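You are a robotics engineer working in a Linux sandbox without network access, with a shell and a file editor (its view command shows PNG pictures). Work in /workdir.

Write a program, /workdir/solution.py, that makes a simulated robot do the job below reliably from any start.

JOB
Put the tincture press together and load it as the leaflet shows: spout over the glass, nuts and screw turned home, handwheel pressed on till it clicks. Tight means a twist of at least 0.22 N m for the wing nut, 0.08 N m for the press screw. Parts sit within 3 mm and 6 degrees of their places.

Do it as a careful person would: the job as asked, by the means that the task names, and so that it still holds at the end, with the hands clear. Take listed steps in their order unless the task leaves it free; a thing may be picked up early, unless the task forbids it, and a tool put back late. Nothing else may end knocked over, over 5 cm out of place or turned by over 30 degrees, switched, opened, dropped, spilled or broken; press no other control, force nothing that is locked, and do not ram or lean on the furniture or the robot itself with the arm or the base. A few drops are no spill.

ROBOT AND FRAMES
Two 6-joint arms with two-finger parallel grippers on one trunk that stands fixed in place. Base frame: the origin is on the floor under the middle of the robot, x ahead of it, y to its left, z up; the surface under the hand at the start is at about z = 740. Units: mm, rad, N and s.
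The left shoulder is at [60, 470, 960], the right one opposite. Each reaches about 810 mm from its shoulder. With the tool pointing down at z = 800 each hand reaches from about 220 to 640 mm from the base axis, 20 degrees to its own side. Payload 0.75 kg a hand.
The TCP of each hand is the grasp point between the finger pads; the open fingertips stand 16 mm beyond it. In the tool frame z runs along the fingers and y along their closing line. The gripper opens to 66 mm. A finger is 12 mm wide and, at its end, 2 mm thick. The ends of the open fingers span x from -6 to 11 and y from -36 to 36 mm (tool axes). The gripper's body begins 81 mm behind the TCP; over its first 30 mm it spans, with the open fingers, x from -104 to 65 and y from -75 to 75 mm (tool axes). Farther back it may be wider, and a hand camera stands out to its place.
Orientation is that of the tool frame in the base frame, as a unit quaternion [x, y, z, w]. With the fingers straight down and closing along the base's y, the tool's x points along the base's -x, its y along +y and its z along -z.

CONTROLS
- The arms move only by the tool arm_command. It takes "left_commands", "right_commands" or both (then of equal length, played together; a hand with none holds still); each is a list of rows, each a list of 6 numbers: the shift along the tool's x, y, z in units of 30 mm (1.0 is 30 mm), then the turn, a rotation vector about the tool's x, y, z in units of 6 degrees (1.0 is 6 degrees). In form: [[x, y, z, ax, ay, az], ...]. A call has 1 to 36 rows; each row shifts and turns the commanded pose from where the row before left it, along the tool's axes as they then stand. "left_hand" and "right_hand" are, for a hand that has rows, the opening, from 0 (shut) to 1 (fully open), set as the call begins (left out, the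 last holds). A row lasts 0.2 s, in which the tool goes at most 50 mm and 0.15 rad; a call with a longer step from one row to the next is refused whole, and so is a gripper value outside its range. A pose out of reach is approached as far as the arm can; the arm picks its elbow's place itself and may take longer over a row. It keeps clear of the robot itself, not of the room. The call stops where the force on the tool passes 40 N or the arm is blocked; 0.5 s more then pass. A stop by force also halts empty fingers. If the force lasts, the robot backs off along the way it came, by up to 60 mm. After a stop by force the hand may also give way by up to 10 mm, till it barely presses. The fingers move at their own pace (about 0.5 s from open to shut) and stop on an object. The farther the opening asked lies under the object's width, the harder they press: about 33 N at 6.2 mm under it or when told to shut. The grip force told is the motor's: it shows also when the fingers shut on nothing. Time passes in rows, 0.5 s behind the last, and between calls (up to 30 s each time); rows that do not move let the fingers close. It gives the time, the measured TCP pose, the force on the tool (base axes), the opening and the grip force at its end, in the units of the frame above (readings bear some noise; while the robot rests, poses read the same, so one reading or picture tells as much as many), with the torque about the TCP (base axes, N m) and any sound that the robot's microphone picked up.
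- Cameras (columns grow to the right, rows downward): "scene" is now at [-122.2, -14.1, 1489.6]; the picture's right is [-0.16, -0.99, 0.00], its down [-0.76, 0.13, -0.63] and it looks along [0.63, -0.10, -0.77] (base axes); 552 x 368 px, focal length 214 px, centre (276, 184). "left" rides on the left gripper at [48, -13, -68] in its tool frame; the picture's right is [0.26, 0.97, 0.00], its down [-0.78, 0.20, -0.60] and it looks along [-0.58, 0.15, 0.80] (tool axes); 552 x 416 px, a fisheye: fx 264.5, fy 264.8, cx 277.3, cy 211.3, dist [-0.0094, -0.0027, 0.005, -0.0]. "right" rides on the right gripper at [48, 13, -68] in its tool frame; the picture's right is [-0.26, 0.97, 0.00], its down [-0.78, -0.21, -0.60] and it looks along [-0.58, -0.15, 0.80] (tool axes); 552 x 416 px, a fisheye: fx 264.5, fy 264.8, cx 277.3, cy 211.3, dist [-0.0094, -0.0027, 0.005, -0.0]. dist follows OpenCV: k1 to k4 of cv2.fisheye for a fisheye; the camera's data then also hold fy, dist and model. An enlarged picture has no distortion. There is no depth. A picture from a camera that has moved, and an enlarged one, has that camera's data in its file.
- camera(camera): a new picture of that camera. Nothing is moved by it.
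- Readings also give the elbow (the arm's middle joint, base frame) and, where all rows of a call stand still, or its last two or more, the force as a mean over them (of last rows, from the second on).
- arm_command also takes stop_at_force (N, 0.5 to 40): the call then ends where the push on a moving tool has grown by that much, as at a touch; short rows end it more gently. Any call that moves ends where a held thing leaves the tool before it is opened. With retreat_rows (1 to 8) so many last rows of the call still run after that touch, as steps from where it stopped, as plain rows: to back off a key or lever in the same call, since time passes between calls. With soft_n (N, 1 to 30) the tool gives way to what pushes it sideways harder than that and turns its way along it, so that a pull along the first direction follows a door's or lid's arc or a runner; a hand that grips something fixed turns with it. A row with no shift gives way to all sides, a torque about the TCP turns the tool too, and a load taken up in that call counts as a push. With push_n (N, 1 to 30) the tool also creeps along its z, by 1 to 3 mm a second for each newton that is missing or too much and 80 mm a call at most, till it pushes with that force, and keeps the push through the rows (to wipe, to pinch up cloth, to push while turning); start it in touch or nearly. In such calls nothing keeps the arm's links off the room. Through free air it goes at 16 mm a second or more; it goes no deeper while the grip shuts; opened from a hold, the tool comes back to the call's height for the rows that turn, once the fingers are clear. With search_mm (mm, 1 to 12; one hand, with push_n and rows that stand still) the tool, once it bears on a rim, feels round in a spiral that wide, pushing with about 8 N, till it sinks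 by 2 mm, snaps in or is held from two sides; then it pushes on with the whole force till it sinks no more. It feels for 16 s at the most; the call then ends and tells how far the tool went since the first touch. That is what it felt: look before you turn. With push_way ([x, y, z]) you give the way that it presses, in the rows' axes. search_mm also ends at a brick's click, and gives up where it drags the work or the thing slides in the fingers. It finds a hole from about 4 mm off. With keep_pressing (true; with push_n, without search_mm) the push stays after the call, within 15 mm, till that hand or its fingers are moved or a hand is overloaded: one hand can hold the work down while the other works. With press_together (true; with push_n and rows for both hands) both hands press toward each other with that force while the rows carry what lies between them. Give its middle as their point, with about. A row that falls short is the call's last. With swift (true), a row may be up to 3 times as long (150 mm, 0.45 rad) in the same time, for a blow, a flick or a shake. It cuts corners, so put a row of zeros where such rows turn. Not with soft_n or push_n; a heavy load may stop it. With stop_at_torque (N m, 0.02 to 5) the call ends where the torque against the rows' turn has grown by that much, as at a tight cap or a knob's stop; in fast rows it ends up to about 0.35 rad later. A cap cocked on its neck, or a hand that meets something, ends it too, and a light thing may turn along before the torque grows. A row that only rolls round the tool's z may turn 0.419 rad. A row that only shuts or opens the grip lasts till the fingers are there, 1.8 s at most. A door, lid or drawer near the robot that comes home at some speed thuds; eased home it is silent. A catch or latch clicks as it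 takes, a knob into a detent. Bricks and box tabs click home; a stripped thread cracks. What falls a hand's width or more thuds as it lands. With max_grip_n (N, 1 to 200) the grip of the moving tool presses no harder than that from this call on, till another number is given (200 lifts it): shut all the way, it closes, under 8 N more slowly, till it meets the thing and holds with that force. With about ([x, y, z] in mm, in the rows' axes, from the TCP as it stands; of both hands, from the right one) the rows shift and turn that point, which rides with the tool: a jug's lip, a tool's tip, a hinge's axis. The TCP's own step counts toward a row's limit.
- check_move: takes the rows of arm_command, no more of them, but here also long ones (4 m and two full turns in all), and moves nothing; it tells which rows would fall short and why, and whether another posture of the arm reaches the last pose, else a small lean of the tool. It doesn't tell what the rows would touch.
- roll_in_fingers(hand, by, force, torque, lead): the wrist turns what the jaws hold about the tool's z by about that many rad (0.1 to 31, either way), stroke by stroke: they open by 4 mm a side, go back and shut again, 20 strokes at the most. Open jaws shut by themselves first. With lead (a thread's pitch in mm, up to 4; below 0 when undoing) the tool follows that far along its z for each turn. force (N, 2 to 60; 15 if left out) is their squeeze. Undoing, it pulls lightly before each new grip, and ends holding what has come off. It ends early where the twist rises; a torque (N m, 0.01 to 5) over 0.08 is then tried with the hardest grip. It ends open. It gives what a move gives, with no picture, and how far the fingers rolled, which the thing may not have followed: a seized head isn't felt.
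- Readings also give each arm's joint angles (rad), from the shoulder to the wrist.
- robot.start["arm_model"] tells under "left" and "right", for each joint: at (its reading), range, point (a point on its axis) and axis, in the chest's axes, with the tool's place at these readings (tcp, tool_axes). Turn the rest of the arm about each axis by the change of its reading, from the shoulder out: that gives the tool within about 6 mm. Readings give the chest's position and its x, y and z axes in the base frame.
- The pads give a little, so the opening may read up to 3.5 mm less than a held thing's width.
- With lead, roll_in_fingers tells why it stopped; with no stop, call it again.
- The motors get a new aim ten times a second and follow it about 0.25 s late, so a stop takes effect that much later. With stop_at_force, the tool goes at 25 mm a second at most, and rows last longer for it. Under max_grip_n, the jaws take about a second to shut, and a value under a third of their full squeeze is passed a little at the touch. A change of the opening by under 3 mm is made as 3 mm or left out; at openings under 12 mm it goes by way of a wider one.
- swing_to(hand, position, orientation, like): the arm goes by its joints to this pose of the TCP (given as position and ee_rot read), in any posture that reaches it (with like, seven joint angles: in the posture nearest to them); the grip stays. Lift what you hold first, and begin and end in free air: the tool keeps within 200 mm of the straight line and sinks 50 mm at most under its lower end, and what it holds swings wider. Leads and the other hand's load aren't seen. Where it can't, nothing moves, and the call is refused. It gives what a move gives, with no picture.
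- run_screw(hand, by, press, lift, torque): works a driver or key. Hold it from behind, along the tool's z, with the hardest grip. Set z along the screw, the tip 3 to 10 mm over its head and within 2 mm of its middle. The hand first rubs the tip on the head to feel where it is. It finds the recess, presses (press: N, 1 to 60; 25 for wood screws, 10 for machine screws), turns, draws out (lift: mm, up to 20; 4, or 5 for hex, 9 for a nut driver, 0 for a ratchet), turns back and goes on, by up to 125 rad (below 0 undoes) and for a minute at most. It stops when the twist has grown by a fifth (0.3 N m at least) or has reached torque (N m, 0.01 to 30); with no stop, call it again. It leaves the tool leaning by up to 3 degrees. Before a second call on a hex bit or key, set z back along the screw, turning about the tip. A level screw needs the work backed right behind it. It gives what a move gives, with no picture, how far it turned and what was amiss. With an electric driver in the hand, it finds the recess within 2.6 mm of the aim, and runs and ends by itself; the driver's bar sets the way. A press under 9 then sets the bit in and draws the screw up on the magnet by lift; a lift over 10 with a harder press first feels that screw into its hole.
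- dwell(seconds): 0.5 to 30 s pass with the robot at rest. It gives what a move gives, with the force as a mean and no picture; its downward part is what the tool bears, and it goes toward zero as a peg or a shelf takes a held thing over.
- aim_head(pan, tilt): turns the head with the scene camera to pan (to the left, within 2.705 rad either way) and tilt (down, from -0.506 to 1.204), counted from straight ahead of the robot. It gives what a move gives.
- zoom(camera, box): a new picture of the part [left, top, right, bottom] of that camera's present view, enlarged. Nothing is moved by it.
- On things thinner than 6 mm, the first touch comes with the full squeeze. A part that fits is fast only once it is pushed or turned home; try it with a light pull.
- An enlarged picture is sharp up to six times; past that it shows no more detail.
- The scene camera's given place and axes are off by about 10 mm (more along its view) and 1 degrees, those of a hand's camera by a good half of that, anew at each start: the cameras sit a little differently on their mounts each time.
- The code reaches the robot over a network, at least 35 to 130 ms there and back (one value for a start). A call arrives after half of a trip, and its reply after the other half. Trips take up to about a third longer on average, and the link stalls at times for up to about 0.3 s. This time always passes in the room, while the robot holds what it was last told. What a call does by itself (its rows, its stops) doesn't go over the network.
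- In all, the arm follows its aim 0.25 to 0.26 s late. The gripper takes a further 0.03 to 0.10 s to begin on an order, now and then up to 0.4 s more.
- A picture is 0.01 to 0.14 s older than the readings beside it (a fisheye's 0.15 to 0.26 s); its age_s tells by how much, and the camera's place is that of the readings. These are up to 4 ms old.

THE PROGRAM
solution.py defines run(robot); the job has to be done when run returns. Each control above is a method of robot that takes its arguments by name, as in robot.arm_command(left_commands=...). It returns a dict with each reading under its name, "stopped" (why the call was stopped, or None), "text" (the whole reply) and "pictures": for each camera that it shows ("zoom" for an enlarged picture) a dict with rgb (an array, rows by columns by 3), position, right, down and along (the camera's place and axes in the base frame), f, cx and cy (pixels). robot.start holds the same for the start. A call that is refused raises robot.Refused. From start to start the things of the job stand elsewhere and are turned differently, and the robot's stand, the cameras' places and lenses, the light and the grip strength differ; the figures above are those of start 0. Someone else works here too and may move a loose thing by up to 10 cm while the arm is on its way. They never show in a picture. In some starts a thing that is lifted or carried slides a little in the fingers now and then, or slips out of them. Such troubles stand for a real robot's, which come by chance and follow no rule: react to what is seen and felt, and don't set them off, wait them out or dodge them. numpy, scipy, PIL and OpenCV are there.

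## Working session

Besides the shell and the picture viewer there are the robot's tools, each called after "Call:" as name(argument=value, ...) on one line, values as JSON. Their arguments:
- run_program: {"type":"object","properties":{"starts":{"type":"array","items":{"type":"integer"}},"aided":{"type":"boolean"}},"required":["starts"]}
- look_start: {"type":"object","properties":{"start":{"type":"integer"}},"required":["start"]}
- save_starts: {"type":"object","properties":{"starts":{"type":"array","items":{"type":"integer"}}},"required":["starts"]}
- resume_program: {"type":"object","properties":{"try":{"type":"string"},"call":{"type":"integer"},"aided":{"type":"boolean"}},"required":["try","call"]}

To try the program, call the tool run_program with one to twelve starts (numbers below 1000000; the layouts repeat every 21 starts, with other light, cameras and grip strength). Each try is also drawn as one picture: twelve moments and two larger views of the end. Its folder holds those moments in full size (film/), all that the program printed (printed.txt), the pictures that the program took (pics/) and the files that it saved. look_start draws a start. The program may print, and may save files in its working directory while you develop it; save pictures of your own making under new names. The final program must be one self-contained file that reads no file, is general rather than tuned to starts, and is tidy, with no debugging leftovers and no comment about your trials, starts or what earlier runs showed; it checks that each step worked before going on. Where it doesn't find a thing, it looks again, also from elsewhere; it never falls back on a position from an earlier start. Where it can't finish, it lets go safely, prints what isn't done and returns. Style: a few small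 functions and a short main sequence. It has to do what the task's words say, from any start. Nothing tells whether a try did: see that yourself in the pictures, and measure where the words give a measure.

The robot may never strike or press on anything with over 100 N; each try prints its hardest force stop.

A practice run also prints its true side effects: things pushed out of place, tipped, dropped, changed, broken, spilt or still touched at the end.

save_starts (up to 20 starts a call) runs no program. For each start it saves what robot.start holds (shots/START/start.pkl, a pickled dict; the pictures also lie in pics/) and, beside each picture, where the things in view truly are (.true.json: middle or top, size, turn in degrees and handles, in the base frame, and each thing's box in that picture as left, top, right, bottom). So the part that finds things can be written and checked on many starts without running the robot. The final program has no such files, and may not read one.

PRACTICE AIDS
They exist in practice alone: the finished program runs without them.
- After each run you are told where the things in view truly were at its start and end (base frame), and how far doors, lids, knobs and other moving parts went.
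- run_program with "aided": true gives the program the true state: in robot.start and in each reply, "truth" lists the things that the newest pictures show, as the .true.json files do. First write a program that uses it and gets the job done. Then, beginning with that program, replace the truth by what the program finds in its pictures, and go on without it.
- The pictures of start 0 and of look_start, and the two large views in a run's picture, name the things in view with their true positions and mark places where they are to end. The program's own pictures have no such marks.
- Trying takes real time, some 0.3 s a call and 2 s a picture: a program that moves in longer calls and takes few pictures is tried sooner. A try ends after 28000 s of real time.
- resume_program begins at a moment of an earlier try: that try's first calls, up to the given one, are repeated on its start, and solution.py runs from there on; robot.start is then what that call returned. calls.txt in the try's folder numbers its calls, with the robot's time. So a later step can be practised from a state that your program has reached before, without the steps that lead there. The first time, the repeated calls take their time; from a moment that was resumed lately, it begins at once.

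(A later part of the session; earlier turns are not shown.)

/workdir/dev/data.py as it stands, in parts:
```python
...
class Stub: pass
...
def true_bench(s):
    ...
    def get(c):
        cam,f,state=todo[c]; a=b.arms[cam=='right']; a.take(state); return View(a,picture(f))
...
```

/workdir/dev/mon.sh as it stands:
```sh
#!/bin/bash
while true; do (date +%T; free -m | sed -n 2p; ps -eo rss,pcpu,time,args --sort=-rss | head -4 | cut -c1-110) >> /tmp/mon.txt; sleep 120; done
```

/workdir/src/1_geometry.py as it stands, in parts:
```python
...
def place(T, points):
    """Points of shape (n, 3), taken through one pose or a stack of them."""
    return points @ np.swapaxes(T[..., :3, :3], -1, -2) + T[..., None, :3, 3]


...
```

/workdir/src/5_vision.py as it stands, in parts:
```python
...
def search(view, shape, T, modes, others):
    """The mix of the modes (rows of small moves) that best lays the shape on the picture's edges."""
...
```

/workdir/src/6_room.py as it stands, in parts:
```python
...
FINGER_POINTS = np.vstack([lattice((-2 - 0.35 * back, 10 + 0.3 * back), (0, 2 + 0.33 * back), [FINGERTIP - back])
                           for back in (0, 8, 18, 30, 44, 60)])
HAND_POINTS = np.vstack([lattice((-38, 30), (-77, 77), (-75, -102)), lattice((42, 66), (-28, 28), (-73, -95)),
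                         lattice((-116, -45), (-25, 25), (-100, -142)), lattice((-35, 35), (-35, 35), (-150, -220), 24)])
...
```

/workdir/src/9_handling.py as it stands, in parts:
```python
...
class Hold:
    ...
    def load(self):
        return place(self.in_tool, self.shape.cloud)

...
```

```bash
cd /workdir && cat src/9s_base.py; for f in dev/harness.py dev/note.py dev/tell.py dev/all.py nn.sh dev/lg.py dev/pv.py dev/mv.py dev/ed.py dev/data.py; do echo "#### $f"; cat $f; done; ls dev runs
```

```text
# ---------------------------------------------------------------- sliding the base within reach

WORKED_AT = np.array([(0, AXIS_Y, 0), (POSTS[0], AXIS_Y, 0), (POSTS[1], AXIS_Y, 0), (0, GLASS_Y, 0)])
UPRIGHT_REACH = np.array([525, 540, 540, 575])      # of a hand that points down at each of those points


def shortfall(bench, bases):
    """For each pose of the base, by how much the arms fall short of the work on it."""
    far = bench.from_shoulders(place(bases, WORKED_AT))
    screw = np.maximum(far[:, 0] - 650, bench.from_shoulders(bench.screw.pose[:3, 3]) - 700).min(1)
    return np.maximum((far.min(2) - UPRIGHT_REACH).max(1), screw)


def slides(start, post, shifts, count=12):
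    """The poses that the base passes through, trailing like a cart, as its post is pulled by each of the shifts."""
    yaws, lever = [np.full(len(shifts), heading(start))], complex(post[0], post[1] - 15)
    for _ in range(count):
        across = np.imag(np.conj(lever * np.exp(1j * yaws[-1])) * (shifts @ [1, 1j]))
        yaws.append(yaws[-1] + across / count / (85**2 + abs(lever) ** 2))
    track = place(start, post[None])[0, :2] + shifts[:, None] * np.linspace(0, 1, count + 1)[:, None]
    return pose(track[..., 0], track[..., 1], TABLE, np.transpose(yaws)) @ pose(*-post)


def gaps(paths, part):
    """How far the base's foot keeps from a part at each pose of the paths."""
    points = place(inv(paths), place(part.pose, part.shape.cloud[::3]))
    return (abs(points[..., :2]) - [100, 86]).max(-1).min(-1)


def margins(bench, bases):
    """How far the base's foot keeps inside the table's edge at each of the poses."""
    return bench.inside[cells(place(bases, rectangle(-100, 100, -86, 86, 0)))].min(-1)


def in_the_way(paths, part):
    """For each path, by how much it comes too near to a part."""
    gap = gaps(paths, part)
    return (np.minimum(gap[..., :1] - 3 + np.linspace(0, 30, gap.shape[-1]), 22) - gap).max(-1).clip(0, None)


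def slide_costs(bench, paths):
    ends = paths[:, -1]
    short, centre = shortfall(bench, ends), bench.from_shoulders(place(ends, WORKED_AT)[:, 0])
    costs = 2 * np.maximum(short + 28, 0) + 100 * (short > -5) + 3 * in_the_way(paths, bench.holder)
    costs += 0.03 * norm((ends - paths[:, 0])[:, :2, 3], axis=1) + 10 * abs(heading(inv(paths[:, 0]) @ ends))
    for part in bench.parts:
        stretch = 0.15 * (np.maximum(centre - 560, 0) + np.maximum(bench.from_shoulders(part.pose[:3, 3]) - 560, 0)).min(1)
        costs += 3 * stretch if part is bench.screw else np.where(in_the_way(paths, part), RELAY, np.minimum(stretch, RELAY))
    margin = margins(bench, ends)
    return costs + 2 * np.maximum(25 - margin, 0) + 100 * (margin < 5)


def hemmed_in(bench, part, base):
    """Whether the finished press, at a pose, leaves the hands too little room to pick a part up."""
    things = [(FRAME, base), (SCREW, base @ bench.screw.seat), (HOLDER, bench.holder.pose)]
    crowded, alone = (ease(bench, part.shape, part.pose, Terrain(some, bench.beyond)) for some in (things, things[2:]))
    return crowded > alone + 20


def plan_slide(bench):
    """The arm, its grasp of a post, the tool's shift and the base's path for the best straight pull."""
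    start, options = bench.base.pose, []
    targets = np.transpose(mesh(np.arange(220, 640, 20), np.arange(-360, 420, 20)))
    for post, grips in zip(WORKED_AT[1:3], np.split(np.array(BASE.grasps), 2)):
        shifts = targets - place(start, post[None])[0, :2]
        paths = slides(start, post, shifts)
        pushed = shifts @ unit(start[:2, :3] @ post) < -0.85 * norm(shifts, axis=1)     # it may then swing either way
        costs = slide_costs(bench, paths) + 40 * pushed
        for arm in bench.arms:
            out = place(start, post[None])[0, :2] - arm.shoulder[:2]
            lever = abs(shifts @ [out[1], -out[0]]) / (norm(shifts, axis=1) + 1)    # of the pull about the shoulder
            strain = 0.3 * np.maximum(lever - 450, 0) + 0.2 * lever * arm.stalls + 300 * (lever > 580) + 1000 * (norm(out) > 790)
            options += [(*option, arm, grips) for option in zip(costs + strain, shifts, paths)]
    best = np.inf, None
    for cost, shift, path, arm, grips in sorted(options, key=lambda option: option[0])[:150]:
        if cost + 15 > best[0]:
            break
        stages = [(pose(*share * shift) @ start, [(BASE, T)] + bench.things(*bench.everything[2:], bench.base) + [(SCREW, bench.screw.pose)])
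                  for share, T in zip((0, 0.5, 1), path[::6])]
        costs = np.max([efforts(arm, grips, T[None], Terrain(things, bench.beyond))[0] for T, things in stages], 0)
        if cost + costs.min() < best[0] and not hemmed_in(bench, bench.screw, path[-1]):
            best = cost + costs.min(), (arm, grips[costs.argmin()], shift, path)
            note("slide", "%.0f+%.0f" % (cost, costs.min()), arm.name, shift, path[-1][:2, 3], "turn %.0f" % (57.3 * heading(inv(start) @ path[-1])), "short", shortfall(bench, path[-1:]), "holder", gaps(path, bench.holder)[::3])
    if best[1] is None:
        raise Setback("no hand can slide the base within reach")
    return best[1]


def clear_way(bench, path):
    """Set aside the parts that lie in the base's path, or that the press would hem in at its end."""
    swept = [(BASE, T) for T in path] + [(FRAME, path[-1])]
    for part in bench.parts:
        if part is not bench.screw and (in_the_way(path, part) or gaps(path[-1], part) < 150 and hemmed_in(bench, part, path[-1])):
            make_room(bench, part, swept)
            if np.isfinite(ease(bench, part.shape, part.pose, bench.terrain(part))):
                set_aside(bench, part, swept, path[-1])


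def slide(bench, arm, grasp, shift, path):
    """Pull the base by a post; stop short if it is about to leave the table or to push something."""
    base, post = bench.base, WORKED_AT[1 if grasp.tool[0, 3] + 30 * grasp.tool[0, 2] < 0 else 2]
    from_tool = (base.pose @ (pose(*post) - grasp.tool))[:2, 3]
    pushed = [part for part in bench.parts if part is not bench.screw and in_the_way(path, part)]

    def safe(ahead):
        moved = arm.tool[:2, 3] + from_tool - place(base.pose, post[None])[:, :2]
        guess = slides(base.pose, post, moved)[0, -1]
        T, support = fit(arm.look(), BASE, guess, [6, 6, 3, 0.02, 0.02, 0.1], axes=guess @ pose(*post), windows=(3, 2, 1.5))
        base.pose = pose(*T[:2, 3], TABLE, heading(T)) if support > BASE.support else guess
        step = slides(base.pose, post, ahead[None])[0, ::12]
        now, then = np.transpose([margins(bench, step) + 4]
                                 + [gaps(step, part) for part in bench.everything[1:] if part not in pushed])
        note("track", "%.2f" % support, untwist(inv(guess) @ T) * DEG, now.min().round(), then.min().round())
        return np.all(then > np.minimum(now - 1, 4))

    drag(bench, arm, base, grasp, shift, safe)
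    for part in bench.everything:
        part.lost = part is base or part in pushed or gaps(base.pose, part) < 10
    find_lost(bench)
    note("SLID", untwist(inv(path[-1]) @ bench.base.pose) * DEG, shortfall(bench, bench.base.pose[None]), "margin", margins(bench, base.pose))


def bring_base_near(bench):
    """Slide the base to where upright hands reach its studs and its screw."""
    for _ in range(6):
        if shortfall(bench, bench.base.pose[None])[0] <= 0 and not hemmed_in(bench, bench.screw, bench.base.pose):
            bench.sight_base(3)
            return clear_way(bench, bench.base.pose[None])
        plan = plan_slide(bench)
        clear_way(bench, plan[-1])
        checkpoint(bench, "slide")
        slide(bench, *plan)
    raise Setback("the base does not come within reach")


#### dev/harness.py


# ================================================================ development harness
import pickle, time, os, sys, resource
from PIL import Image
np.set_printoptions(precision=2, suppress=True, linewidth=220)
class Logged:
    def __init__(s, robot):
        s.r = robot; s.start = robot.start; s.Refused = robot.Refused; s.log = [('start', {}, s.slim(robot.start))]; s.truth = {}; s.note(robot.start)
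    def slim(s, out):
        return {k: (v if k != 'pictures' else {c: {a: b for a, b in p.items() if a != 'rgb'} for c, p in v.items()}) for k, v in out.items()}
    def note(s, out):
        for t in out.get('truth') or []: s.truth[t['name']] = t
    def __getattr__(s, name):
        def call(**kw):
            out = getattr(s.r, name)(**kw); s.log.append((name, kw, s.slim(out))); s.note(out); return out
        return call
    def save(s): pickle.dump(s.log, open('log.pkl', 'wb'))
#### dev/note.py

NOTES = []; CHECKS = {}; FIRST = [0]; DEG = np.array([1, 1, 1, 57.3, 57.3, 57.3])
def calls(): return FIRST[0] + len(LOG.log) - 1
def note(*a):
    NOTES.append(' '.join(str(np.round(x, 1)) if isinstance(x, np.ndarray) else str(x) for x in (calls(),) + a))
def snapshot(b):
    h = b.hold
    return dict(call=calls(), beyond=b.beyond.astype(np.float16)[::4, ::4], inside=b.inside.astype(np.float16)[::2, ::2], bases=list(b.bases), seat=b.wheel.seat, holder_shift=b.holder_shift.copy(),
                sightings=[(b.arms.index(v.arm), v.read, v.in_tool, T, n) for v, T, n in b.sightings],
                arms=[{k: np.copy(v) for k, v in vars(a).items() if k in ('offsets', 'mount_error', 'sag', 'aim', 'plan', 'way', 'fingers_seen', 'heard_snap')} for a in b.arms],
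                parts=[(p.pose, p.mounted, p.lost) for p in b.everything],
                hold=h and (b.arms.index(h.arm), b.parts.index(h.part), h.grasp.__dict__, h.in_tool, h.origin))
def restore(b, st):
    import types
    for a, d in zip(b.arms, st['arms']): vars(a).update(d)
    for p, (T, m, l) in zip(b.everything, st['parts']): p.pose, p.mounted, p.lost = T, m, l
    b.beyond = st['beyond'].astype(np.float32).repeat(4, 0).repeat(4, 1); b.bases = st['bases']; b.inside = st['inside'].astype(np.float32).repeat(2, 0).repeat(2, 1) if 'inside' in st else b.inside; b.wheel.seat = st['seat']; b.holder_shift = st.get('holder_shift', np.zeros(2))
    b.sightings = [(types.SimpleNamespace(arm=b.arms[a], read=r, in_tool=i), T, n) for a, r, i, T, n in st['sightings']]
    if st['hold']:
        a, p, g, T, o = st['hold']; h = b.hold = Hold.__new__(Hold)
        h.arm, h.part, h.grasp, h.shape, h.in_tool, h.origin = b.arms[a], b.parts[p], Grasp(**g), b.parts[p].shape, T, o
def checkpoint(b, name): CHECKS[name] = snapshot(b); note('CHECKPOINT', name)
def wrap(body, resume=None):
    """resume: (run folder, checkpoint name or None)"""
    def run(robot):
        global LOG
        t0 = time.time(); LOG = Logged(robot); origin = robot.start
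        if resume:
            folder = '/workdir/runs/' + resume[0]
            whole = pickle.load(open(folder + '/state.pkl', 'rb')); st = whole['checks'][resume[1]] if resume[1] else whole
            FIRST[0] = st['call']; origin = whole['origin']
            now = LOG.start; LOG.start = origin; b = Bench(LOG); LOG.start = now
            for a in b.arms: a.take(now if 'left_position' in now else origin)
            restore(b, st)
        else: b = Bench(LOG)
        try: body(b)
        except Exception: import traceback; NOTES.append(traceback.format_exc()); print(NOTES[-1].splitlines()[-1])
        LOG.save(); open('notes.txt', 'w').write('\n'.join(NOTES) + '\n')
        pickle.dump(dict(snapshot(b), checks=CHECKS, origin=origin), open('state.pkl', 'wb'))
        print('real %d' % (time.time() - t0), sum('SETBACK' in n for n in NOTES), 'setbacks', resource.getrusage(0).ru_maxrss // 1000, 'MB')
    return run
#### dev/tell.py
def tell(arm, goal, tag):
    t = arm.reply['text']; snd = [l for l in t.splitlines() if any(w in l.lower() for w in ('heard',))]
    note(tag, (arm.tool - goal)[:3, 3], 'roll %.3f aim %.3f' % (arm.side * arm.read[5], arm.side * arm.aim[5]), arm.force, 'tq %.2f' % arm.torque, 'gap', arm.gap, 't', arm.reply['time'], arm.reply['stopped'] or '', *snd)
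#### dev/all.py
run = wrap(work)
#### nn.sh
#!/bin/bash
# nn.sh run [from to] : outline of the notes, or all of them between two calls
f=/workdir/runs/$1/notes.txt
if [ -z "$2" ]; then grep -E "^[0-9]+ (plan|SETBACK|SLID|slid|post|search|CHECKPOINT step)|Error" $f | grep -v "CHECK" | cut -c1-${W:-130}; else awk -v a=$2 -v b=$3 '$1>=a && $1<=b' $f | grep -v CHECKPOINT | cut -c1-${W:-150}; fi
#### dev/lg.py
# lg.py run from to : the calls in between
from data import *
run='/workdir/runs/'+sys.argv[1]
log=pickle.load(open(run+'/log.pkl','rb')); st=pickle.load(open(run+'/state.pkl','rb')); off=st['call']-(len(log)-1)
for i,(n,kw,o) in enumerate(log):
    if int(sys.argv[2])<=i+off<=int(sys.argv[3]) and n not in('zoom','camera','start'):
        h='left' if 'left_commands' in kw else 'right'; rows=np.array(kw.get(h+'_commands',[[0]*6]))
        heard=[l for l in o['text'].splitlines() if 'heard' in l]
        print(i+off,h[0],len(rows),'path %.0f'%(30*norm(rows[:,:3],axis=1).sum()),{k:v for k,v in kw.items() if 'commands' not in k} or '','t',o['time'],np.array(o[h+'_position']),np.array(o[h+'_force']),o[h+'_finger_gap'],np.array(o[h+'_joint angles'])[[0,1,3,4,5,6]] if os.environ.get('Q') else '',(o['stopped'] or '')[:int(os.environ.get('W',90))],*heard)
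#### dev/pv.py
# pv.py run call... : the pictures taken at (or just before) those calls
from data import *
run='/workdir/runs/'+sys.argv[1]
log=pickle.load(open(run+'/log.pkl','rb'))
first=int(open(run+'/notes.txt').read().split()[0]) if 0 else 0
files=[f for f in sorted(glob.glob(run+'/pics/*.png'),key=lambda f:int(os.path.basename(f).split('_')[0])) if '/000_' not in f]
calls=[i for i,(n,kw,o) in enumerate(log) if n in('camera','zoom')]
st=pickle.load(open(run+'/state.pkl','rb')); off=st['call']-(len(log)-1)
ims=[]; size=int(os.environ.get('H',360))
for c in map(int,sys.argv[2:]):
    k=max(j for j,i in enumerate(calls) if i+off<=c); im=np.array(Image.open(files[k]).convert('RGB'))
    im=(255*(im/255)**float(os.environ.get('G',.8))).astype(np.uint8)
    im=cv2.resize(im,None,fx=size/im.shape[0],fy=size/im.shape[0],interpolation=cv2.INTER_AREA); cv2.putText(im,str(calls[k]+off),(4,16),0,.55,(255,255,0),1); ims.append(im)
sheet(ims,int(os.environ.get('C',3)))
#### dev/mv.py
# mv.py run:call,call run:call ... : pictures of several runs
from data import *
ims=[]; H=int(os.environ.get('H',300))
for arg in sys.argv[1:]:
    run,cs=arg.split(':'); b,get=run_views(run)
    for c in map(int,cs.split(',')):
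        k=max(k for k in get.calls if k<=c); im=(255*get(k).rgb**float(os.environ.get('G',.8))).astype(np.uint8)
        im=im[:,(im.shape[1]-im.shape[0])//2:][:,:im.shape[0]] if os.environ.get('SQ','1')=='1' else im
        im=cv2.resize(im,None,fx=H/im.shape[0],fy=H/im.shape[0],interpolation=cv2.INTER_AREA); cv2.putText(im,'%s %d'%(run.split('start')[1],k),(4,16),0,.55,(255,255,0),1); ims.append(im)
sheet(ims,int(os.environ.get('C',5)))
#### dev/ed.py
def sub(f,a,b,n=1):
    f='/workdir/src/'+f if '/' not in f else '/workdir/'+f
    s=open(f).read(); assert s.count(a)>=1,(f,a); open(f,'w').write(s.replace(a,b) if n==0 else s.replace(a,b,n))
def cut(f,a,b,new):
    f='/workdir/src/'+f; s=open(f).read(); i=s.index(a); j=s.index(b,i) if b else len(s); open(f,'w').write(s[:i]+new+s[j:])
#### dev/data.py
import sys, pickle, json, glob, os, time
sys.path.insert(0,'/workdir')
import numpy as np, cv2
from PIL import Image
import types
S=types.ModuleType('S'); sys.modules['S']=S
exec(compile(''.join(open(f).read() for f in sorted(glob.glob('/workdir/src/*.py'))),'S','exec'),S.__dict__)
from S import *
np.set_printoptions(precision=2, suppress=True, linewidth=220)
def picture(f):
    p=json.load(open(f.replace('.png','.json'))); p['rgb']=np.array(Image.open(f).convert('RGB')); return p
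class Stub: pass
def load_run(run):
    """arms, views (with .file, .call) of a logged run"""
    log=pickle.load(open(run+'/log.pkl','rb')); r=Stub()
    if log[0][0]=='start': r.start=dict(log[0][2]); log=log[1:]
    else: r.start=pickle.load(open('/workdir/shots/%s/start.pkl'%run.split('start')[-1],'rb'))
    r.start['pictures']={h:picture(f'{run}/pics/000_{h}.png') for h in ('left','right')}
    arms={h:Arm(r,h) for h in ('left','right')}
    files=[f for f in sorted(glob.glob(run+'/pics/*.png'),key=lambda f:int(os.path.basename(f).split('_')[0])) if '/000_' not in f]; views=[]; k=0
    for i,(name,kw,out) in enumerate(log):
        if 'left_position' in out:
            for a in arms.values(): a.take(out)
        if name in('camera','zoom'):
            if kw['camera']!='scene':
                v=View(arms[kw['camera']],picture(files[k])); v.file=files[k]; v.call=i+1; v.truth=out.get('truth'); views.append(v)
            k+=1
    return arms,views,log
def truths(s):
    T=[]
    for c in ('scene','left','right'):
        for t in json.load(open(f'/workdir/shots/{s}/pics/000_{c}.true.json'))['things']:
            if not any(u['name']==t['name'] and u['centre']==t['centre'] for u in T): T.append(t)
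    return T
KEY={'base':'BASE','glass':'GLASS','pan':'PAN','disc':'DISC','sleeve':'SLEEVE','bundle':'BUNDLE','plate':'PLATE','crossbar':'BAR','nut':'NUT','screw':'SCREW','handwheel':'WHEEL','holder':'HOLDER'}
def true_pose(t):
    k=KEY.get(t['name'].split()[-1])
    if not k: return None,None
    sh=getattr(S,k); T=pose(*t['centre'][:2],TABLE,np.radians(t['yaw']))
    if k=='PAN': T=T@pose(y=18)
    if k=='NUT': T=T@LYING
    if k=='SCREW': T=T@pose(z=8)
    return sh,T
def overlay(v,items,scale=1.0,gamma=0.8):
    im=cv2.resize((255*v.rgb**gamma).astype(np.uint8),None,fx=scale,fy=scale,interpolation=cv2.INTER_CUBIC)
    for i,(sh,T) in enumerate(items):
        _,uv,_=v.outline(sh,T,[o for j,o in enumerate(items) if j!=i])
        for u in uv: cv2.circle(im,tuple(np.round(((u+.5)*scale-.5)*16).astype(int).tolist()),18,[(255,0,255),(0,255,0),(0,255,255),(255,255,0)][i%4],-1,cv2.LINE_AA,4)
    return im
def sheet(ims,cols,out='/workdir/pics/a.png'):
    h=max(i.shape[0] for i in ims); w=max(i.shape[1] for i in ims); R=-(-len(ims)//cols); o=np.zeros((R*h,cols*w,3),np.uint8)
    for k,i in enumerate(ims):
        if i.ndim==2: i=np.dstack([i]*3)
        o[k//cols*h:k//cols*h+i.shape[0],k%cols*w:k%cols*w+i.shape[1]]=i
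    Image.fromarray(o).save(out)
STARTS=[0,2,3,4,5,7,9,11,13,14,15,17]
S.pickle=pickle; exec(open('/workdir/dev/note.py').read(),S.__dict__); DEG=S.DEG
def load_bench(run, check=None):
    whole=pickle.load(open('/workdir/runs/%s/state.pkl'%run,'rb')); st=whole['checks'][check] if check else whole
    r=Stub(); r.start=whole['origin']; b=Bench(r); S.restore(b,st)
    for a in b.arms: a.read=a.plan
    return b
def true_bench(s):
    r=Stub(); r.start=pickle.load(open('/workdir/shots/%s/start.pkl'%s,'rb')); b=Bench(r)
    for t in truths(s):
        sh,T=true_pose(t)
        for p in b.everything:
            if p.shape is sh and p.lost: b.put(p,T); break
    if b.holder.lost and not b.screw.lost: b.put(b.holder,b.screw.pose@pose(z=-8))
    if b.screw.lost and not b.holder.lost: b.put(b.screw,b.holder.pose@pose(z=8))
    b.mark_out(np.float32(MAP_X-min(p.corners[:,0].min() for p in b.everything if not p.lost)+15))
    return b
S.note=lambda *a: print(*[np.round(x,1) if isinstance(x,np.ndarray) else x for x in a]); S.checkpoint=lambda *a: None
def run_views(run, check=None):
    """bench with the calibration of a checkpoint and {call: view}"""
    b=load_bench(run,check); R='/workdir/runs/'+run; log=pickle.load(open(R+'/log.pkl','rb')); off=pickle.load(open(R+'/state.pkl','rb'))['call']-(len(log)-1)
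    files=iter(f for f in sorted(glob.glob(R+'/pics/*.png'),key=lambda f:int(os.path.basename(f).split('_')[0])) if '/000_' not in f); todo={}; last=log[0][2]
    for i,(name,kw,out) in enumerate(log):
        if 'left_position' in out: last=out
        if name in('camera','zoom'): todo[i+off]=(kw['camera'],next(files),last)
    def get(c):
        cam,f,state=todo[c]; a=b.arms[cam=='right']; a.take(state); return View(a,picture(f))
    get.calls=list(todo); return b,get
dev:
aid.py
all.py
allplans.sh
basefits.pkl
cal14.pkl
cal6.py
data.py
dims.py
e1.py
e2.py
e3.py
e4.py
e5.py
e6.py
e6b.py
e7.py
ed.py
fake.py
fing14.pkl
harness.py
kin.py
lg.py
lib0.py
m0.py
m1.py
m2.py
m3.py
m4.py
m5.py
m6.py
m7.py
mon.sh
mv.py
note.py
poses7.pkl
pv.py
replay.py
t1.py
t10.py
t11.py
t12.py
t13.py
t14.py
t15.py
t16.py
t17.py
t18.py
t19.py
t2.py
t20.py
t21.py
t22.py
t23.py
t24.py
t25.py
t26.py
t27.py
t28.py
t29.py
t3.py
t30.py
t31.py
t32.py
t33.py
t34.py
t35.py
t36.py
t37.py
t38.py
t39.py
t4.py
t40.py
t5.py
t6.py
t7.py
t8.py
t9.py
tell.py
vis.py
x1.py
x2.py
x3.py
x4.py
x5.py
x6.py
x7.py
x8.py
x9.py

runs:
002_start0
003_start6
004_start15
005_start6
006_start6
007_start6
008_start6
008_start7
008_start8
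009_start6
010_start6
011_start6
012_start6
013_start6
014_start0
014_start11
014_start13
014_start14
014_start15
014_start17
014_start2
014_start3
014_start4
014_start5
014_start7
014_start9
015_start1
015_start14
015_start3
015_start6
016_start1
017_start14
018_start14
019_start14
020_start14
021_start14
022_start14
023_start14
024_start14
025_start14
026_start14
027_start14
028_start14
029_start14
030_start0
030_start14
030_start2
030_start5
031_start0
031_start13
031_start14
031_start2
031_start5
031_start8
032_start0
032_start1
032_start13
032_start2
032_start20
032_start3
032_start5
032_start8
033_start0
033_start1
033_start13
033_start2
033_start20
033_start3
033_start4
033_start5
033_start6
033_start8
034_start0
```

```bash
cd /workdir && cat dev/t40.py dev/x9.py dev/t38.py dev/allplans.sh dev/replay.py; ps aux | grep mon.sh | head -3
```

```text
from data import *
import re
P=pickle.load(open('/workdir/runs/034_start0/probe.pkl','rb'))
D=[]
for a,T,t in P:
    m=re.search(r"short: row 3 \(row 3: the arm would meet the robot's body; short by ([0-9.]+)",t)
    if m: D.append((a,T,740+float(m[1])))
    elif 'every row' in t: D.append((a,T,740))
if __name__=='__main__':
  im=np.full((760,1300,3),255,np.uint8)
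  for a,T,z in D:
    E=T.copy(); E[2,3]=z; tilt=PI-lean(T)
    if tilt>.01: continue
    # direction of tool x in the room against x of the tool
    ang=np.degrees(np.arctan2(T[1,0],T[0,0])); col=(200,200,200) if z==740 else tuple(int(c) for c in cv2.applyColorMap(np.uint8([[np.clip((z-740)*255/160,0,255)]]),cv2.COLORMAP_JET)[0,0][::-1])
    if abs(T[1,3])<330: cv2.circle(im,(int(20+(ang+180)*1.7),int(740-(T[0,3]-140)*4)),5,col,-1); 
    if z>740 and abs(T[1,3])<330: cv2.putText(im,'%d'%(z-740),(int(26+(ang+180)*1.7),int(744-(T[0,3]-140)*4)),0,.3,(0,0,0),1)
    cv2.circle(im,(int(720+abs(T[1,3])*.85),int(740-(T[0,3]-140)*4)),4,col,-1)
  for x in range(160,320,20): cv2.putText(im,str(x),(650,740-(x-140)*4),0,.4,(0,0,0),1)
  for y in range(0,700,100): cv2.putText(im,str(y),(int(720+y*.85),755),0,.4,(0,0,0),1)
  for g in range(-180,181,90): cv2.putText(im,str(g),(int(10+(g+180)*1.7),755),0,.4,(0,0,0),1)
  sheet([im],1); print(len(D))
def run(robot):
    b=Bench(robot); out=[]; rng=np.random.default_rng(1); t0=time.time()
    while len(out)<1300 and time.time()-t0<700:
        arm=b.arms[len(out)%2]
        x,y=rng.uniform(150,310),-arm.side*rng.uniform(-60,640)
        T=pose(x,y,980,rng.uniform(-PI,PI),PI+rng.choice([0,0,1])*rng.uniform(-.8,.8))
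        E=pose(z=-240)@T
        q=arm.inverse(np.array([T,E]))
        if not arm.allows(q,.02).all() or abs(q[0]-q[1]).max()>1: continue
        mid=arm.forward((arm.read+q[0])/2)
        rows=steps(np.array([arm.forward(arm.read),mid,T,E]))/np.repeat([30,np.radians(6)],3)
        try: r=robot.check_move(**{arm.name+'_commands':rows.tolist()})
        except robot.Refused as e: out.append((arm.name,T,'refused '+str(e))); continue
        out.append((arm.name,T,r['text']))
    pickle.dump(out,open('probe.pkl','wb')); print(len(out),time.time()-t0)
from data import *
b,get=run_views('031_start14','surveyed')
for c in get.calls[8:14]:
    v=get(c); T,s=fit(v,BASE,b.base.pose@pose(12,-9,3,.04),1.4*np.array([18,18,12,.035,.035,.05]),windows=(3,3,2,1.5,1,1,1)); print(c,round(s,2),untwist(inv(b.base.pose)@T)*DEG)
#!/bin/bash
cd /workdir/dev; (python3 t27.py 0 1 2 3 4 5 6 7 8 9 > /tmp/o1 2>&1 &  python3 t27.py 10 11 12 13 14 15 16 17 18 19 > /tmp/o2 2>&1; wait); cat /tmp/o1 /tmp/o2 | sed "s/\[\] //g; s/\['slide//; s/'\]//; s/\. / /g; s/  */ /g; s/aside/as/; s/carries/car/; s/slides/sl/" | cut -c1-170
# replay.py run [module]: run the work against the logged replies (valid while the calls stay the same)
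from data import *
import cProfile, pstats, resource
run='/workdir/runs/'+sys.argv[1]
log=pickle.load(open(run+'/log.pkl','rb'))
class Done(Exception): pass
class Replay:
    def __init__(s):
        s.start=dict(log[0][2]); s.start['pictures']={h:picture(f'{run}/pics/000_{h}.png') for h in ('left','right')}
        s.i=0; s.files=iter(f for f in sorted(glob.glob(run+'/pics/*.png'),key=lambda f:int(os.path.basename(f).split('_')[0])) if '/000_' not in f)
    def __getattr__(s,name):
        def call(**kw):
            s.i+=1
            if s.i>=len(log): raise Done('end')
            n,k,out=log[s.i]
            if n!=name: raise Done('diverged at %d'%s.i)
            out=dict(out)
            if n in('camera','zoom'): out['pictures']={('zoom' if n=='zoom' else k['camera']):picture(next(s.files))}
            return out
        return call
S.note=lambda *a:None; S.tell=lambda *a:None
cv2.setNumThreads(1)
r=Replay(); b=Bench(r)
def go():
    try: work(b)
    except Done as e: print(e)
p=cProfile.Profile(); p.runcall(go); print('calls',r.i,'MB',resource.getrusage(0).ru_maxrss/1000)
pstats.Stats(p).sort_stats('cumtime').print_stats(45)
agent    21332  0.0  0.1   5260  4196 ?        S    21:15   0:00 /bin/bash dev/mon.sh
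agent    22576  0.0  0.0   4320  2660 ?        S    22:26   0:00 grep mon.sh
```

```bash
cd /workdir && for s in 0 1 6; do echo == $s; ./nn.sh 033_start$s | tail -22; done
```

```text
== 0
318 plan sleeve left [328.1 260.1] goal [347.9 -79.9 800.8] cost 5+8+0 tilt 0.38
351 plan bundle left [414.8 358.3] goal [348.  -79.7 852.3] cost 5+11+0 tilt 0.40
390 plan plate right [ 376.8 -338.4] goal [347.9 -79.4 850.4] cost 1+0+0 tilt 0.01
422 plan crossbar left [529.9 267.3]  [466. 270. 740.] cost 0+0+53 tilt 0.01
440 plan crossbar left [463.1 268.3] goal [348.7 -80.3 915.3] cost 10+18+0 tilt 0.80
464 search [0.3 1.  0.4] [-8.  13.2  5.2] , tilt: [-0.166, 0.885]
470 plan wing nut right [ 365.6 -210.8] goal [423.4 -82.1 939.5] cost 6+3+0 tilt 0.20
490 search [ 0.6  0.8 10.1] [2.3 2.2 4.6] , tilt: [-0.166, 0.885]
560 plan wing nut right [ 257.2 -181.9] goal [273.2 -81.6 939. ] cost 2+1+0 tilt 0.00
656 plan press screw right [ 470.6 -268.6] goal [347.7 -81.9 894. ] cost 0+0+0 tilt 0.00
737 plan handwheel right [ 236.5 -337. ] goal [348.8 -83.3 983.5] cost 4+3+0 tilt 0.19
746 SETBACK the fingers did not get round the handwheel [None, None]
753 plan handwheel right [ 236.4 -338.7] goal [348.8 -83.3 983.5] cost 4+3+0 tilt 0.20
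761 SETBACK the fingers did not get round the handwheel [None, None]
768 plan handwheel right [ 236.8 -339. ] goal [348.8 -83.3 983.5] cost 5+3+0 tilt 0.20
776 SETBACK the fingers did not get round the handwheel [None, None]
783 plan handwheel right [ 236.6 -338.9] goal [348.8 -83.3 983.5] cost 5+3+0 tilt 0.20
791 SETBACK the fingers did not get round the handwheel [None, None]
798 plan handwheel right [ 236.6 -338.8] goal [348.8 -83.3 983.5] cost 5+3+0 tilt 0.20
811 SETBACK the fingers did not get round the handwheel [None, None]
818 plan handwheel right [ 236.6 -338.5] goal [348.8 -83.3 983.5] cost 5+3+0 tilt 0.20
828 SETBACK the handwheel is not in the hand as it should be [None, None]
== 1
150 slid 48.0 of 102.0 13.7 [-2.7 -3.8 -2.3] [0. 0. 0.] stopped in row 4 (right hand): the arm was blocked; the commanded pose is 
156 SLID [ 48.  -22.4   1.4   0.    0.3  -9.4] [20.9] margin 94.0
156 slide 21+7 left [-73.7  11. ] [297.8  23. ] turn -4 short [-26.1] holder [122.  126.3 130.  133.3 136.3]
165 post 13.7
176 slid 80.0 of 75.0 13.7 [16.7 -8.7 -4.5] [41.1 11.5  0.3] None
181 SLID [-2.3 -1.8  1.4  0.   0.2  1.8] [-28.2] margin 20.0
196 plan glass left [337.8 187.3] goal [304.9 -37.1 748. ] cost 0+6+0 tilt 0.01
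220 plan pan left [454.4 268.8] goal [291.1  46.8 797.4] cost 0+3+0 tilt 0.00
243 plan disc left [253.4 372. ] goal [290.9  46.  801. ] cost 5+39+0 tilt 0.40
271 plan sleeve left [468.2 432.8] goal [291.   46.4 801.7] cost 0+1+0 tilt 0.00
297 plan bundle left [235.7 157.1] goal [291.   46.5 852.7] cost 1+0+0 tilt 0.00
306 SETBACK the fingers did not get round the bundle [None, None]
311 plan bundle left [236.  157.4] goal [291.   46.5 852.7] cost 1+0+0 tilt 0.01
319 SETBACK the fingers did not get round the bundle [None, None]
324 plan bundle left [236.2 157.3] goal [291.   46.5 852.7] cost 2+0+0 tilt 0.02
332 SETBACK the fingers did not get round the bundle [None, None]
337 plan bundle left [235.8 158.2] goal [291.   46.5 852.7] cost 2+0+0 tilt 0.03
345 SETBACK the fingers did not get round the bundle [None, None]
350 plan bundle left [235.6 157.5] goal [291.   46.5 852.7] cost 2+0+0 tilt 0.04
358 SETBACK the fingers did not get round the bundle [None, None]
363 plan bundle left [235.2 157.9] goal [291.   46.5 852.7] cost 2+0+0 tilt 0.03
371 SETBACK the fingers did not get round the bundle [None, None]
== 6
102 slide 115+17 left [-322.2  115.2] [297.3  99.3] turn -93 short [-30.6] holder [ 57.2  58.5  83.5 129.9 108.8]
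102 plan pan left [320.3 110.7] goal [380. 272. 740.] cost 0+0+0 tilt 0.00
108 SETBACK the pan is not where it was [None, None]
123 slide 115+17 left [-322.2  115.2] [297.3  99.3] turn -93 short [-30.6] holder [ 57.2  58.5  83.5 129.9 108.8]
123 plan pan left [257.7  40.5] goal [374. 300. 740.] cost 0+0+0 tilt 0.00
145 plan wing nut left [231.2 215.4]  [315.4 153.  748.5] cost 5+0+44 tilt 0.00
152 SETBACK the fingers did not get round the wing nut [None, None]
157 slide 90+17 left [-322.2  115.2] [297.3  99.3] turn -93 short [-30.6] holder [ 57.2  58.5  83.5 129.9 108.8]
157 plan wing nut left [228.7 214.6]  [265.4  16.  748.5] cost 5+0+44 tilt 0.00
166 SETBACK the fingers did not get round the wing nut [None, None]
171 slide 90+17 left [-322.2  115.2] [297.3  99.3] turn -93 short [-30.6] holder [ 57.2  58.5  83.5 129.9 108.8]
171 plan wing nut left [228.9 214.5]  [347.3 130.7 748.5] cost 5+0+44 tilt 0.00
178 SETBACK the fingers did not get round the wing nut [None, None]
183 slide 90+17 left [-322.2  115.2] [297.3  99.3] turn -93 short [-30.6] holder [ 57.2  58.5  83.5 129.9 108.8]
183 plan wing nut left [229.2 214.7]  [237.6  90.3 748.5] cost 5+0+44 tilt 0.00
192 SETBACK the fingers did not get round the wing nut [None, None]
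197 slide 90+17 left [-322.2  115.2] [297.3  99.3] turn -93 short [-30.6] holder [ 57.2  58.5  83.5 129.9 108.8]
197 plan wing nut left [232.  214.1]  [241.3 146.8 748.5] cost 5+0+44 tilt 0.00
204 SETBACK the fingers did not get round the wing nut [None, None]
```

```bash
cd /workdir && kill 21332; cat > dev/t41.py <<'E'
from t40 import *
b=true_bench(0); A={a.name:a for a in b.arms}
rows=[]
for a,T,z in D:
    E=T.copy(); E[2,3]=z
    fingers=FINGER_POINTS+np.array([0,33,0])
    pts=place(E,np.vstack([HAND_POINTS,fingers,fingers*[1,-1,1]]))
    rows.append((a,T,z,pts))
blocked=[r for r in rows if r[2]>740]; free=[r for r in rows if r[2]==740]
print(len(blocked),len(free))
for X0 in (170,175,180,185,190,195,200):
  for Z0 in (820,830,840,850,860):
    # blocked: how much higher does the model want; negative = the model lets it go lower than it can
    def need(p):
        fs=np.hypot(p[:,0]-60,abs(p[:,1])-470)
        h=np.select([fs<75,fs<115,p[:,0]<X0],[1010,max(850,Z0),Z0],0); return (h-p[:,2]).max()
    m=np.array([need(r[3]) for r in blocked if 752<r[2]<800]); f=np.array([need(r[3]+[0,0,15]) for r in free])
    print(X0,Z0,'missed',(m<-2).sum(),'of',len(m),'worst %.0f'%m.min(),'needless',(f>0).sum(),'of',len(f))
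E
cd dev && python3 t41.py
```

```text
571 566
170 820 missed 101 of 107 worst -52 needless 3 of 566
170 830 missed 69 of 107 worst -42 needless 13 of 566
170 840 missed 43 of 107 worst -32 needless 40 of 566
170 850 missed 35 of 107 worst -22 needless 42 of 566
170 860 missed 16 of 107 worst -12 needless 113 of 566
175 820 missed 95 of 107 worst -49 needless 8 of 566
175 830 missed 50 of 107 worst -39 needless 24 of 566
175 840 missed 25 of 107 worst -29 needless 70 of 566
175 850 missed 18 of 107 worst -19 needless 73 of 566
175 860 missed 4 of 107 worst -9 needless 143 of 566
180 820 missed 67 of 107 worst -31 needless 18 of 566
180 830 missed 18 of 107 worst -21 needless 43 of 566
180 840 missed 1 of 107 worst -11 needless 101 of 566
180 850 missed 0 of 107 worst -1 needless 105 of 566
180 860 missed 0 of 107 worst 9 needless 178 of 566
185 820 missed 28 of 107 worst -17 needless 30 of 566
185 830 missed 5 of 107 worst -7 needless 58 of 566
185 840 missed 0 of 107 worst 3 needless 132 of 566
185 850 missed 0 of 107 worst 13 needless 134 of 566
185 860 missed 0 of 107 worst 23 needless 211 of 566
190 820 missed 16 of 107 worst -15 needless 53 of 566
190 830 missed 3 of 107 worst -5 needless 85 of 566
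190 840 missed 0 of 107 worst 5 needless 174 of 566
190 850 missed 0 of 107 worst 15 needless 178 of 566
190 860 missed 0 of 107 worst 25 needless 251 of 566
195 820 missed 6 of 107 worst -14 needless 90 of 566
195 830 missed 1 of 107 worst -4 needless 125 of 566
195 840 missed 0 of 107 worst 6 needless 218 of 566
195 850 missed 0 of 107 worst 16 needless 219 of 566
195 860 missed 0 of 107 worst 26 needless 294 of 566
200 820 missed 3 of 107 worst -10 needless 122 of 566
200 830 missed 0 of 107 worst 0 needless 160 of 566
200 840 missed 0 of 107 worst 10 needless 249 of 566
200 850 missed 0 of 107 worst 20 needless 252 of 566
200 860 missed 0 of 107 worst 30 needless 320 of 566
```

```bash
cd /workdir && cat > dev/t42.py <<'E'
from data import *
for run in sorted(glob.glob('/workdir/runs/03[13]_*')):
    log=pickle.load(open(run+'/log.pkl','rb'))
    L=[(i,[l for l in o['text'].splitlines() if 'reach' in l][0]) for i,(n,kw,o) in enumerate(log) if 'reach' in o.get('text','')]
    print(run[-12:],len(log),[i for i,_ in L])
    for i,l in L[:2]: print('    ',i,l[:260])
E
cd dev; python3 t42.py
```

```text
Traceback (most recent call last):
  File "/workdir/dev/t42.py", line 3, in <module>
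    log=pickle.load(open(run+'/log.pkl','rb'))
                    ~~~~^^^^^^^^^^^^^^^^^^^^^
FileNotFoundError: [Errno 2] No such file or directory: '/workdir/runs/031_start0/log.pkl'
```

```bash
cd /workdir && ./nn.sh 033_start2 860 915 | cut -c1-140
```

```text
861 turn 7 [ 0.3 -0.4 -1.4] roll 1.995 aim 1.999 [4.1 2.8 6.2] tq 0.09 gap 38.8 t 2007.2 
864 turn 8 [ 0.9 -0.3  1.7] roll 2.004 aim 1.999 [ 1.5 -0.8  6.4] tq 0.14 gap 38.8 t 2019.8 
867 turn 9 [ 0.3 -0.5 -0.8] roll 1.998 aim 1.999 [3.2 1.9 8.2] tq 0.10 gap 38.8 t 2032.5 
870 turn 10 [ 0.7 -0.6 -0.5] roll 2.002 aim 1.999 [3.1 1.6 8.1] tq 0.12 gap 38.8 t 2045.1 
875 turn 11 [-0.1 -0.  -1.4] roll 1.991 aim 1.995 [2.3 1.4 5.8] tq 0.18 gap 38.8 t 2062.9 
878 turn 12 [ 0.3 -0.1 -0.8] roll -0.901 aim -0.910 [-1.6 -1.9 -0.9] tq -0.33 gap 38.8 t 2071.1 stopped in row 4 (right hand): the torque gr
879 more [328.3 -67.1 953.7] roll -0.894 aim -0.875 [-1.2 -2.2 -0.7] tq 0.30 gap 38.8 t 2072.5 
880 more [328.3 -67.1 953.7] roll -0.857 aim -0.840 [-0.8 -1.1 -0.6] tq 0.34 gap 38.8 t 2073.9 
881 more [328.3 -67.1 953.7] roll -0.820 aim -0.805 [-0.4 -0.8 -0.3] tq 0.35 gap 38.8 t 2075.3 
882 more [328.3 -67.1 953.7] roll -0.787 aim -0.770 [2.4 2.8 4. ] tq 0.38 gap 38.8 t 2076.7 
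883 more [328.  -66.9 953.7] roll -0.752 aim -0.735 [ 1.3  0.1 -0.2] tq 0.39 gap 38.8 t 2078.1 
884 more [328.3 -67.1 953.7] roll -0.710 aim -0.700 [2.5 3.8 3.7] tq 0.33 gap 38.8 t 2079.5 
885 more [328.2 -66.6 953.7] roll -0.684 aim -0.665 [0.  1.1 1.1] tq 0.28 gap 38.8 t 2080.9 
886 more [328.  -66.9 953.7] roll -0.642 aim -0.630 [-1.5 -2.5 -2.4] tq 0.27 gap 38.8 t 2082.3 
887 more [328.2 -66.6 953.7] roll -0.606 aim -0.595 [0.  2.2 0.3] tq 0.26 gap 38.4 t 2083.7 
888 more [328.1 -67.4 953.7] roll -0.567 aim -0.560 [-0.4  0.   1. ] tq 0.17 gap 38.1 t 2085.1 
889 more [328.2 -67.2 953.1] roll -0.531 aim -0.525 [3.3 4.3 4.8] tq 0.16 gap 37.7 t 2086.5 
890 more [327.7 -67.3 953.1] roll -0.496 aim -0.490 [-2.5 -5.9 -2.9] tq 0.11 gap 37.7 t 2087.8 
891 more [327.5 -67.6 953.1] roll -0.456 aim -0.455 [-0.7 -0.4  2.5] tq -0.02 gap 36.7 t 2089.8 
892 more [323.  -68.3 953.2] roll -0.414 aim -0.420 [-5.2 -6.9  1.2] tq -0.08 gap 25.5 t 2091.2 
893 more [323.  -68.3 953.2] roll -0.389 aim -0.385 [-4.5 -5.7 -0.7] tq 0.06 gap 25.5 t 2092.5 
894 more [323.1 -68.1 953.2] roll -0.354 aim -0.350 [-1.8 -1.9  3.7] tq 0.03 gap 25.2 t 2093.9 
895 more [323.5 -67.4 953.2] roll -0.318 aim -0.315 [-2.  -2.2  2.7] tq -0.04 gap 24.8 t 2095.3 
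896 more [323.8 -67.1 953.2] roll -0.278 aim -0.280 [-5.7 -7.4  0.2] tq -0.04 gap 24.5 t 2096.7 
897 more [323.9 -66.9 953.2] roll -0.244 aim -0.245 [-3.1 -2.2  0.8] tq -0.06 gap 24.1 t 2098.1 
898 more [328.5 -66.8 953.7] roll -0.211 aim -0.210 [-0.9 -1.2  0.5] tq -0.03 gap 15.0 t 2099.5 
899 more [328.  -66.9 952.8] roll -0.180 aim -0.175 [-2.9 -5.5  0.5] tq 0.03 gap 15.0 t 2100.9 
900 more [328.  -66.9 952.8] roll -0.147 aim -0.140 [0.9 3.4 0.9] tq 0.10 gap 15.0 t 2102.3 
901 more [328.  -66.9 952.8] roll -0.106 aim -0.105 [2.6 2.8 1.6] tq 0.12 gap 15.0 t 2103.7 
902 more [328.  -66.9 952.8] roll -0.077 aim -0.070 [2.6 4.  3.5] tq 0.13 gap 15.0 t 2105.1 
903 more [328.  -66.9 953.7] roll -0.045 aim -0.035 [2.5 4.4 3.7] tq 0.18 gap 15.0 t 2106.5 
904 more [327.7 -67.2 952.8] roll -0.010 aim 0.000 [-3.  -4.8 -0.5] tq 0.14 gap 15.0 t 2107.9 
905 more [328.  -66.9 952.8] roll 0.026 aim 0.035 [3.  4.5 3.6] tq 0.14 gap 15.0 t 2109.3 
906 more [327.9 -67.  953.1] roll 0.061 aim 0.070 [3.6 5.7 4. ] tq 0.17 gap 15.0 t 2110.7 
907 more [327.9 -67.  953.1] roll 0.094 aim 0.105 [-1.7 -3.2  0.1] tq 0.22 gap 15.0 t 2112.1 
908 more [328.2 -67.2 953.1] roll 0.133 aim 0.140 [-0.3 -2.4 -0.5] tq 0.19 gap 15.0 t 2113.5 
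910 turn 13 [ 0.5  0.8 -1.4] roll -2.824 aim -2.833 [0.5 1.4 0.4] tq -0.05 gap 15.0 t 2118.2 stopped in row 4 (right hand): the torque grew 
911 more [328.5 -66.1 953.1] roll -2.812 aim -2.798 [-1.3 -4.4  0.6] tq 0.26 gap 15.0 t 2119.6 
912 more [328.7 -65.7 953.7] roll -2.780 aim -2.763 [-2.  -2.7 -0.2] tq 0.26 gap 15.0 t 2121.0 
913 more [328.7 -65.7 952.8] roll -2.747 aim -2.728 [-2.  -3.7  0.9] tq 0.29 gap 15.0 t 2122.4 
914 more [329.1 -66.  952.8] roll -2.709 aim -2.693 [ 0.6 -0.6 -0.6] tq 0.27 gap 15.3 t 2123.8 
915 more [329.2 -65.7 953.1] roll -2.672 aim -2.658 [ 0.7 -0.7  0.4] tq 0.25 gap 15.3 t 2125.2 
```

```bash
cd /workdir && sed -i "s/03\[13\]_/033_/" dev/t42.py && (cd dev; python3 t42.py) | cut -c1-250; cat > dev/t43.py <<'E'
from data import *
import re
for run in sorted(glob.glob('/workdir/runs/033_*')+glob.glob('/workdir/runs/031_start14')+glob.glob('/workdir/runs/030_start14')):
    if not os.path.exists(run+'/log.pkl'): continue
    log=pickle.load(open(run+'/log.pkl','rb')); N=open(run+'/notes.txt').read().splitlines(); out=[]; fr=[]
    for l in N:
        w=l.split()
        if len(w)>2 and w[1]=='to': out.append([]); fr=[]
        if len(w)>2 and w[1] in('turn','more'):
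            tq=float(re.search(r'tq (\S+)',l)[1]); c=int(w[0])
            if w[1]=='turn':
                h='left' if 'left_commands' in log[c][1] else 'right'
                if 'stopped' in l: out[-1].append('| %s n%s gap %s F%.0f fr %.2f run %.2f: S%.2f'%(h[0],w[2],log[c][2][h+'_finger_gap'],log[c][2][h+'_grasp_force'],np.median([f[0] for f in fr] or [0]),np.median([f[1] for f in fr] or [0]),tq))
                else: fr.append((abs(log[c+1][2][h+'_torque'][2]),tq))
            else: out[-1].append('%d'%(tq*100))
    for o in out: print(run.split('/')[-1],' '.join(o)[:330])
E
cd dev; python3 t43.py
```

```text
s/033_start0 834 [741, 742, 744, 746, 754, 756, 761, 769, 771, 776, 784, 786, 791, 799, 801, 811, 817]
     741 right hand out of reach, approached as far as the arm can: row 7 (row 7: the arm would meet the robot's body; short by 4.0 mm and 0.0 rad)
     742 right hand out of reach, approached as far as the arm can: row 8 (row 8: the arm would meet the robot's body; short by 5.0 mm and 0.0 rad)
s/033_start1 377 [107, 306, 314, 319, 327, 332, 340, 345, 353, 358, 366, 371]
     107 right hand out of reach, approached as far as the arm can: row 3 (row 3: the arm would meet the robot's body; short by 4.0 mm and 0.0 rad)
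     306 left hand out of reach, approached as far as the arm can: row 1 (row 1: the arm would meet the robot's body; short by 5.0 mm and 0.0 rad)
/033_start13 557 [159]
     159 right hand out of reach, approached as far as the arm can: row 3 (row 3: the arm would meet the robot's body; short by 4.0 mm and 0.0 rad)
s/033_start2 1156 []
/033_start20 1006 []
s/033_start3 635 []
s/033_start4 680 [120, 121, 125, 138]
     120 left hand out of reach, approached as far as the arm can: row 7 (row 7: the arm would meet the robot's body; short by 5.0 mm and 0.017 rad)
     121 left hand out of reach, approached as far as the arm can: row 8 (row 8: the arm would meet the robot's body; short by 5.0 mm and 0.0 rad)
s/033_start5 739 []
s/033_start6 210 [152, 166, 178, 187, 189, 204]
     152 left hand out of reach, approached as far as the arm can: row 3 (row 3: the arm would meet the robot's body; short by 6.0 mm and 0.0 rad)
     166 left hand out of reach, approached as far as the arm can: row 3 (row 3: the arm would meet the robot's body; short by 7.0 mm and 0.0 rad)
s/033_start8 970 []
030_start14 | l n9 gap 36.3 F27 fr 0.08 run 0.12: S-0.06 9 36 56
031_start14 | l n12 gap 38.8 F27 fr 0.06 run 0.12: S-0.28 24 26 31 33 34 33 36 42
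031_start14 | l n11 gap 38.8 F27 fr 0.06 run 0.09: S-0.34 28 30 30 43
031_start14 | l n10 gap 21.1 F26 fr 0.05 run 0.11: S-0.17 48
033_start0 | r n12 gap 38.8 F32 fr 0.09 run 0.12: S-0.37 30 32 34 39 40 44
033_start0 | r n12 gap 38.8 F33 fr 0.08 run 0.15: S-0.35 30 31 37 41 43 46
033_start0 | r n10 gap 20.6 F33 fr 0.10 run 0.12: S-0.24 45
033_start2 | r n11 gap 38.8 F29 fr 0.06 run 0.12: S-0.28 27 31 37 40 41
033_start2 | r n12 gap 38.8 F29 fr 0.06 run 0.11: S-0.33 30 34 35 38 39 33 28 27 26 17 16 11 -2 -8 6 3 -4 -4 -6 -3 3 10 12 13 18 14 14 17 22 19 | r n13 gap 15.0 F29 fr 0.06 run 0.11: S-0.05 26 26 28 27 25 24 26 19 6 1 9 10 9 14 10 17 22 37 39 41
033_start20 | r n12 gap 38.9 F28 fr 0.04 run 0.10: S-0.38 31 38 42
033_start20 | r n12 gap 38.9 F28 fr 0.05 run 0.10: S-0.38 35 39 40
033_start20 | r n10 gap 21.1 F28 fr 0.04 run 0.09: S-0.17 46
033_start3 | r n12 gap 38.7 F32 fr 0.07 run 0.11: S-0.34 26 30 34 36 34 41 33 31 20 5 16 15 -15 -6 14 15 11 -2 -17 -9 0 -2 -1 0 5 6 2 2 3 8 | r n13 gap 14.8 F32 fr 0.07 run 0.11: S-0.18 21 28 30 33 34 40 40 45
033_start5 | r n12 gap 38.8 F33 fr 0.09 run 0.12: S-0.32 30 33 38 44
033_start5 | r n12 gap 38.5 F33 fr 0.08 run 0.12: S-0.34 28 31 32 33 31 35 34 42 40 40 44
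033_start5 | r n10 gap 21.0 F33 fr 0.09 run 0.11: S-0.17 49
033_start8 | r n12 gap 38.9 F33 fr 0.09 run 0.11: S-0.33 30 34 31 39 45
033_start8 | r n12 gap 38.7 F33 fr 0.08 run 0.12: S-0.35 26 34 34 37 44
033_start8 | r n10 gap 20.9 F33 fr 0.08 run 0.09: S-0.19 51
```

```bash
cd /workdir && for s in 2 3 4 5 8 13 20; do echo == $s; grep -E "SETBACK" runs/033_start$s/notes.txt | sed 's/SETBACK //; s/\[None, None\]//' | cut -c1-110; done
```

```text
== 2
95 the wing nut is not where it was 
288 no hand can take the handwheel there 
935 the wing nut is not where it was 
980 the wing nut cannot be found 
1021 the wing nut cannot be found 
1065 the wing nut cannot be found 
1109 the wing nut cannot be found 
1153 the wing nut cannot be found 
== 3
268 the disc did not go into its place 
281 the fingers did not get round the disc 
544 the wing nut is not where it was 
583 the wing nut is not where it was 
599 the wing nut is not where it was 
609 the wing nut is not where it was 
619 the wing nut is not where it was 
629 the wing nut is not where it was 
== 4
125 the fingers did not get round the wing nut 
138 the fingers did not get round the wing nut 
231 the pan is not in the hand as it should be 
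266 the pan is not in the hand as it should be 
308 the pan is not where it was 
430 the crossbar is not where it was 
500 the crossbar is not where it was 
536 the crossbar cannot be found 
581 the crossbar cannot be found 
625 the crossbar cannot be found 
674 the crossbar cannot be found 
== 5
== 8
116 the wing nut is not where it was 
341 the fingers did not get round the sleeve 
352 the sleeve is not where it was 
364 the sleeve is not where it was 
381 the sleeve has slid in the hand 
400 the sleeve is not where it was 
525 the fingers did not get round the crossbar 
561 the wing nut is not where it was 
577 the wing nut is not where it was 
589 the wing nut is not where it was 
601 the wing nut is not where it was 
== 13
500 the fingers did not get round the disc 
537 the disc did not go into its place 
542 no hand can take the disc there 
547 no hand can take the disc there 
552 no hand can take the disc there 
554 no hand can take the disc there 
== 20
142 the right arm was stopped: stopped in row 1 (right hand): the held thing left the tool; the commanded pose
316 the pan has slid in the hand 
665 the right arm was stopped: stopped in row 19 (right hand): the held thing left the tool; the commanded pos
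688 the wing nut is not in the hand as it should be 
```

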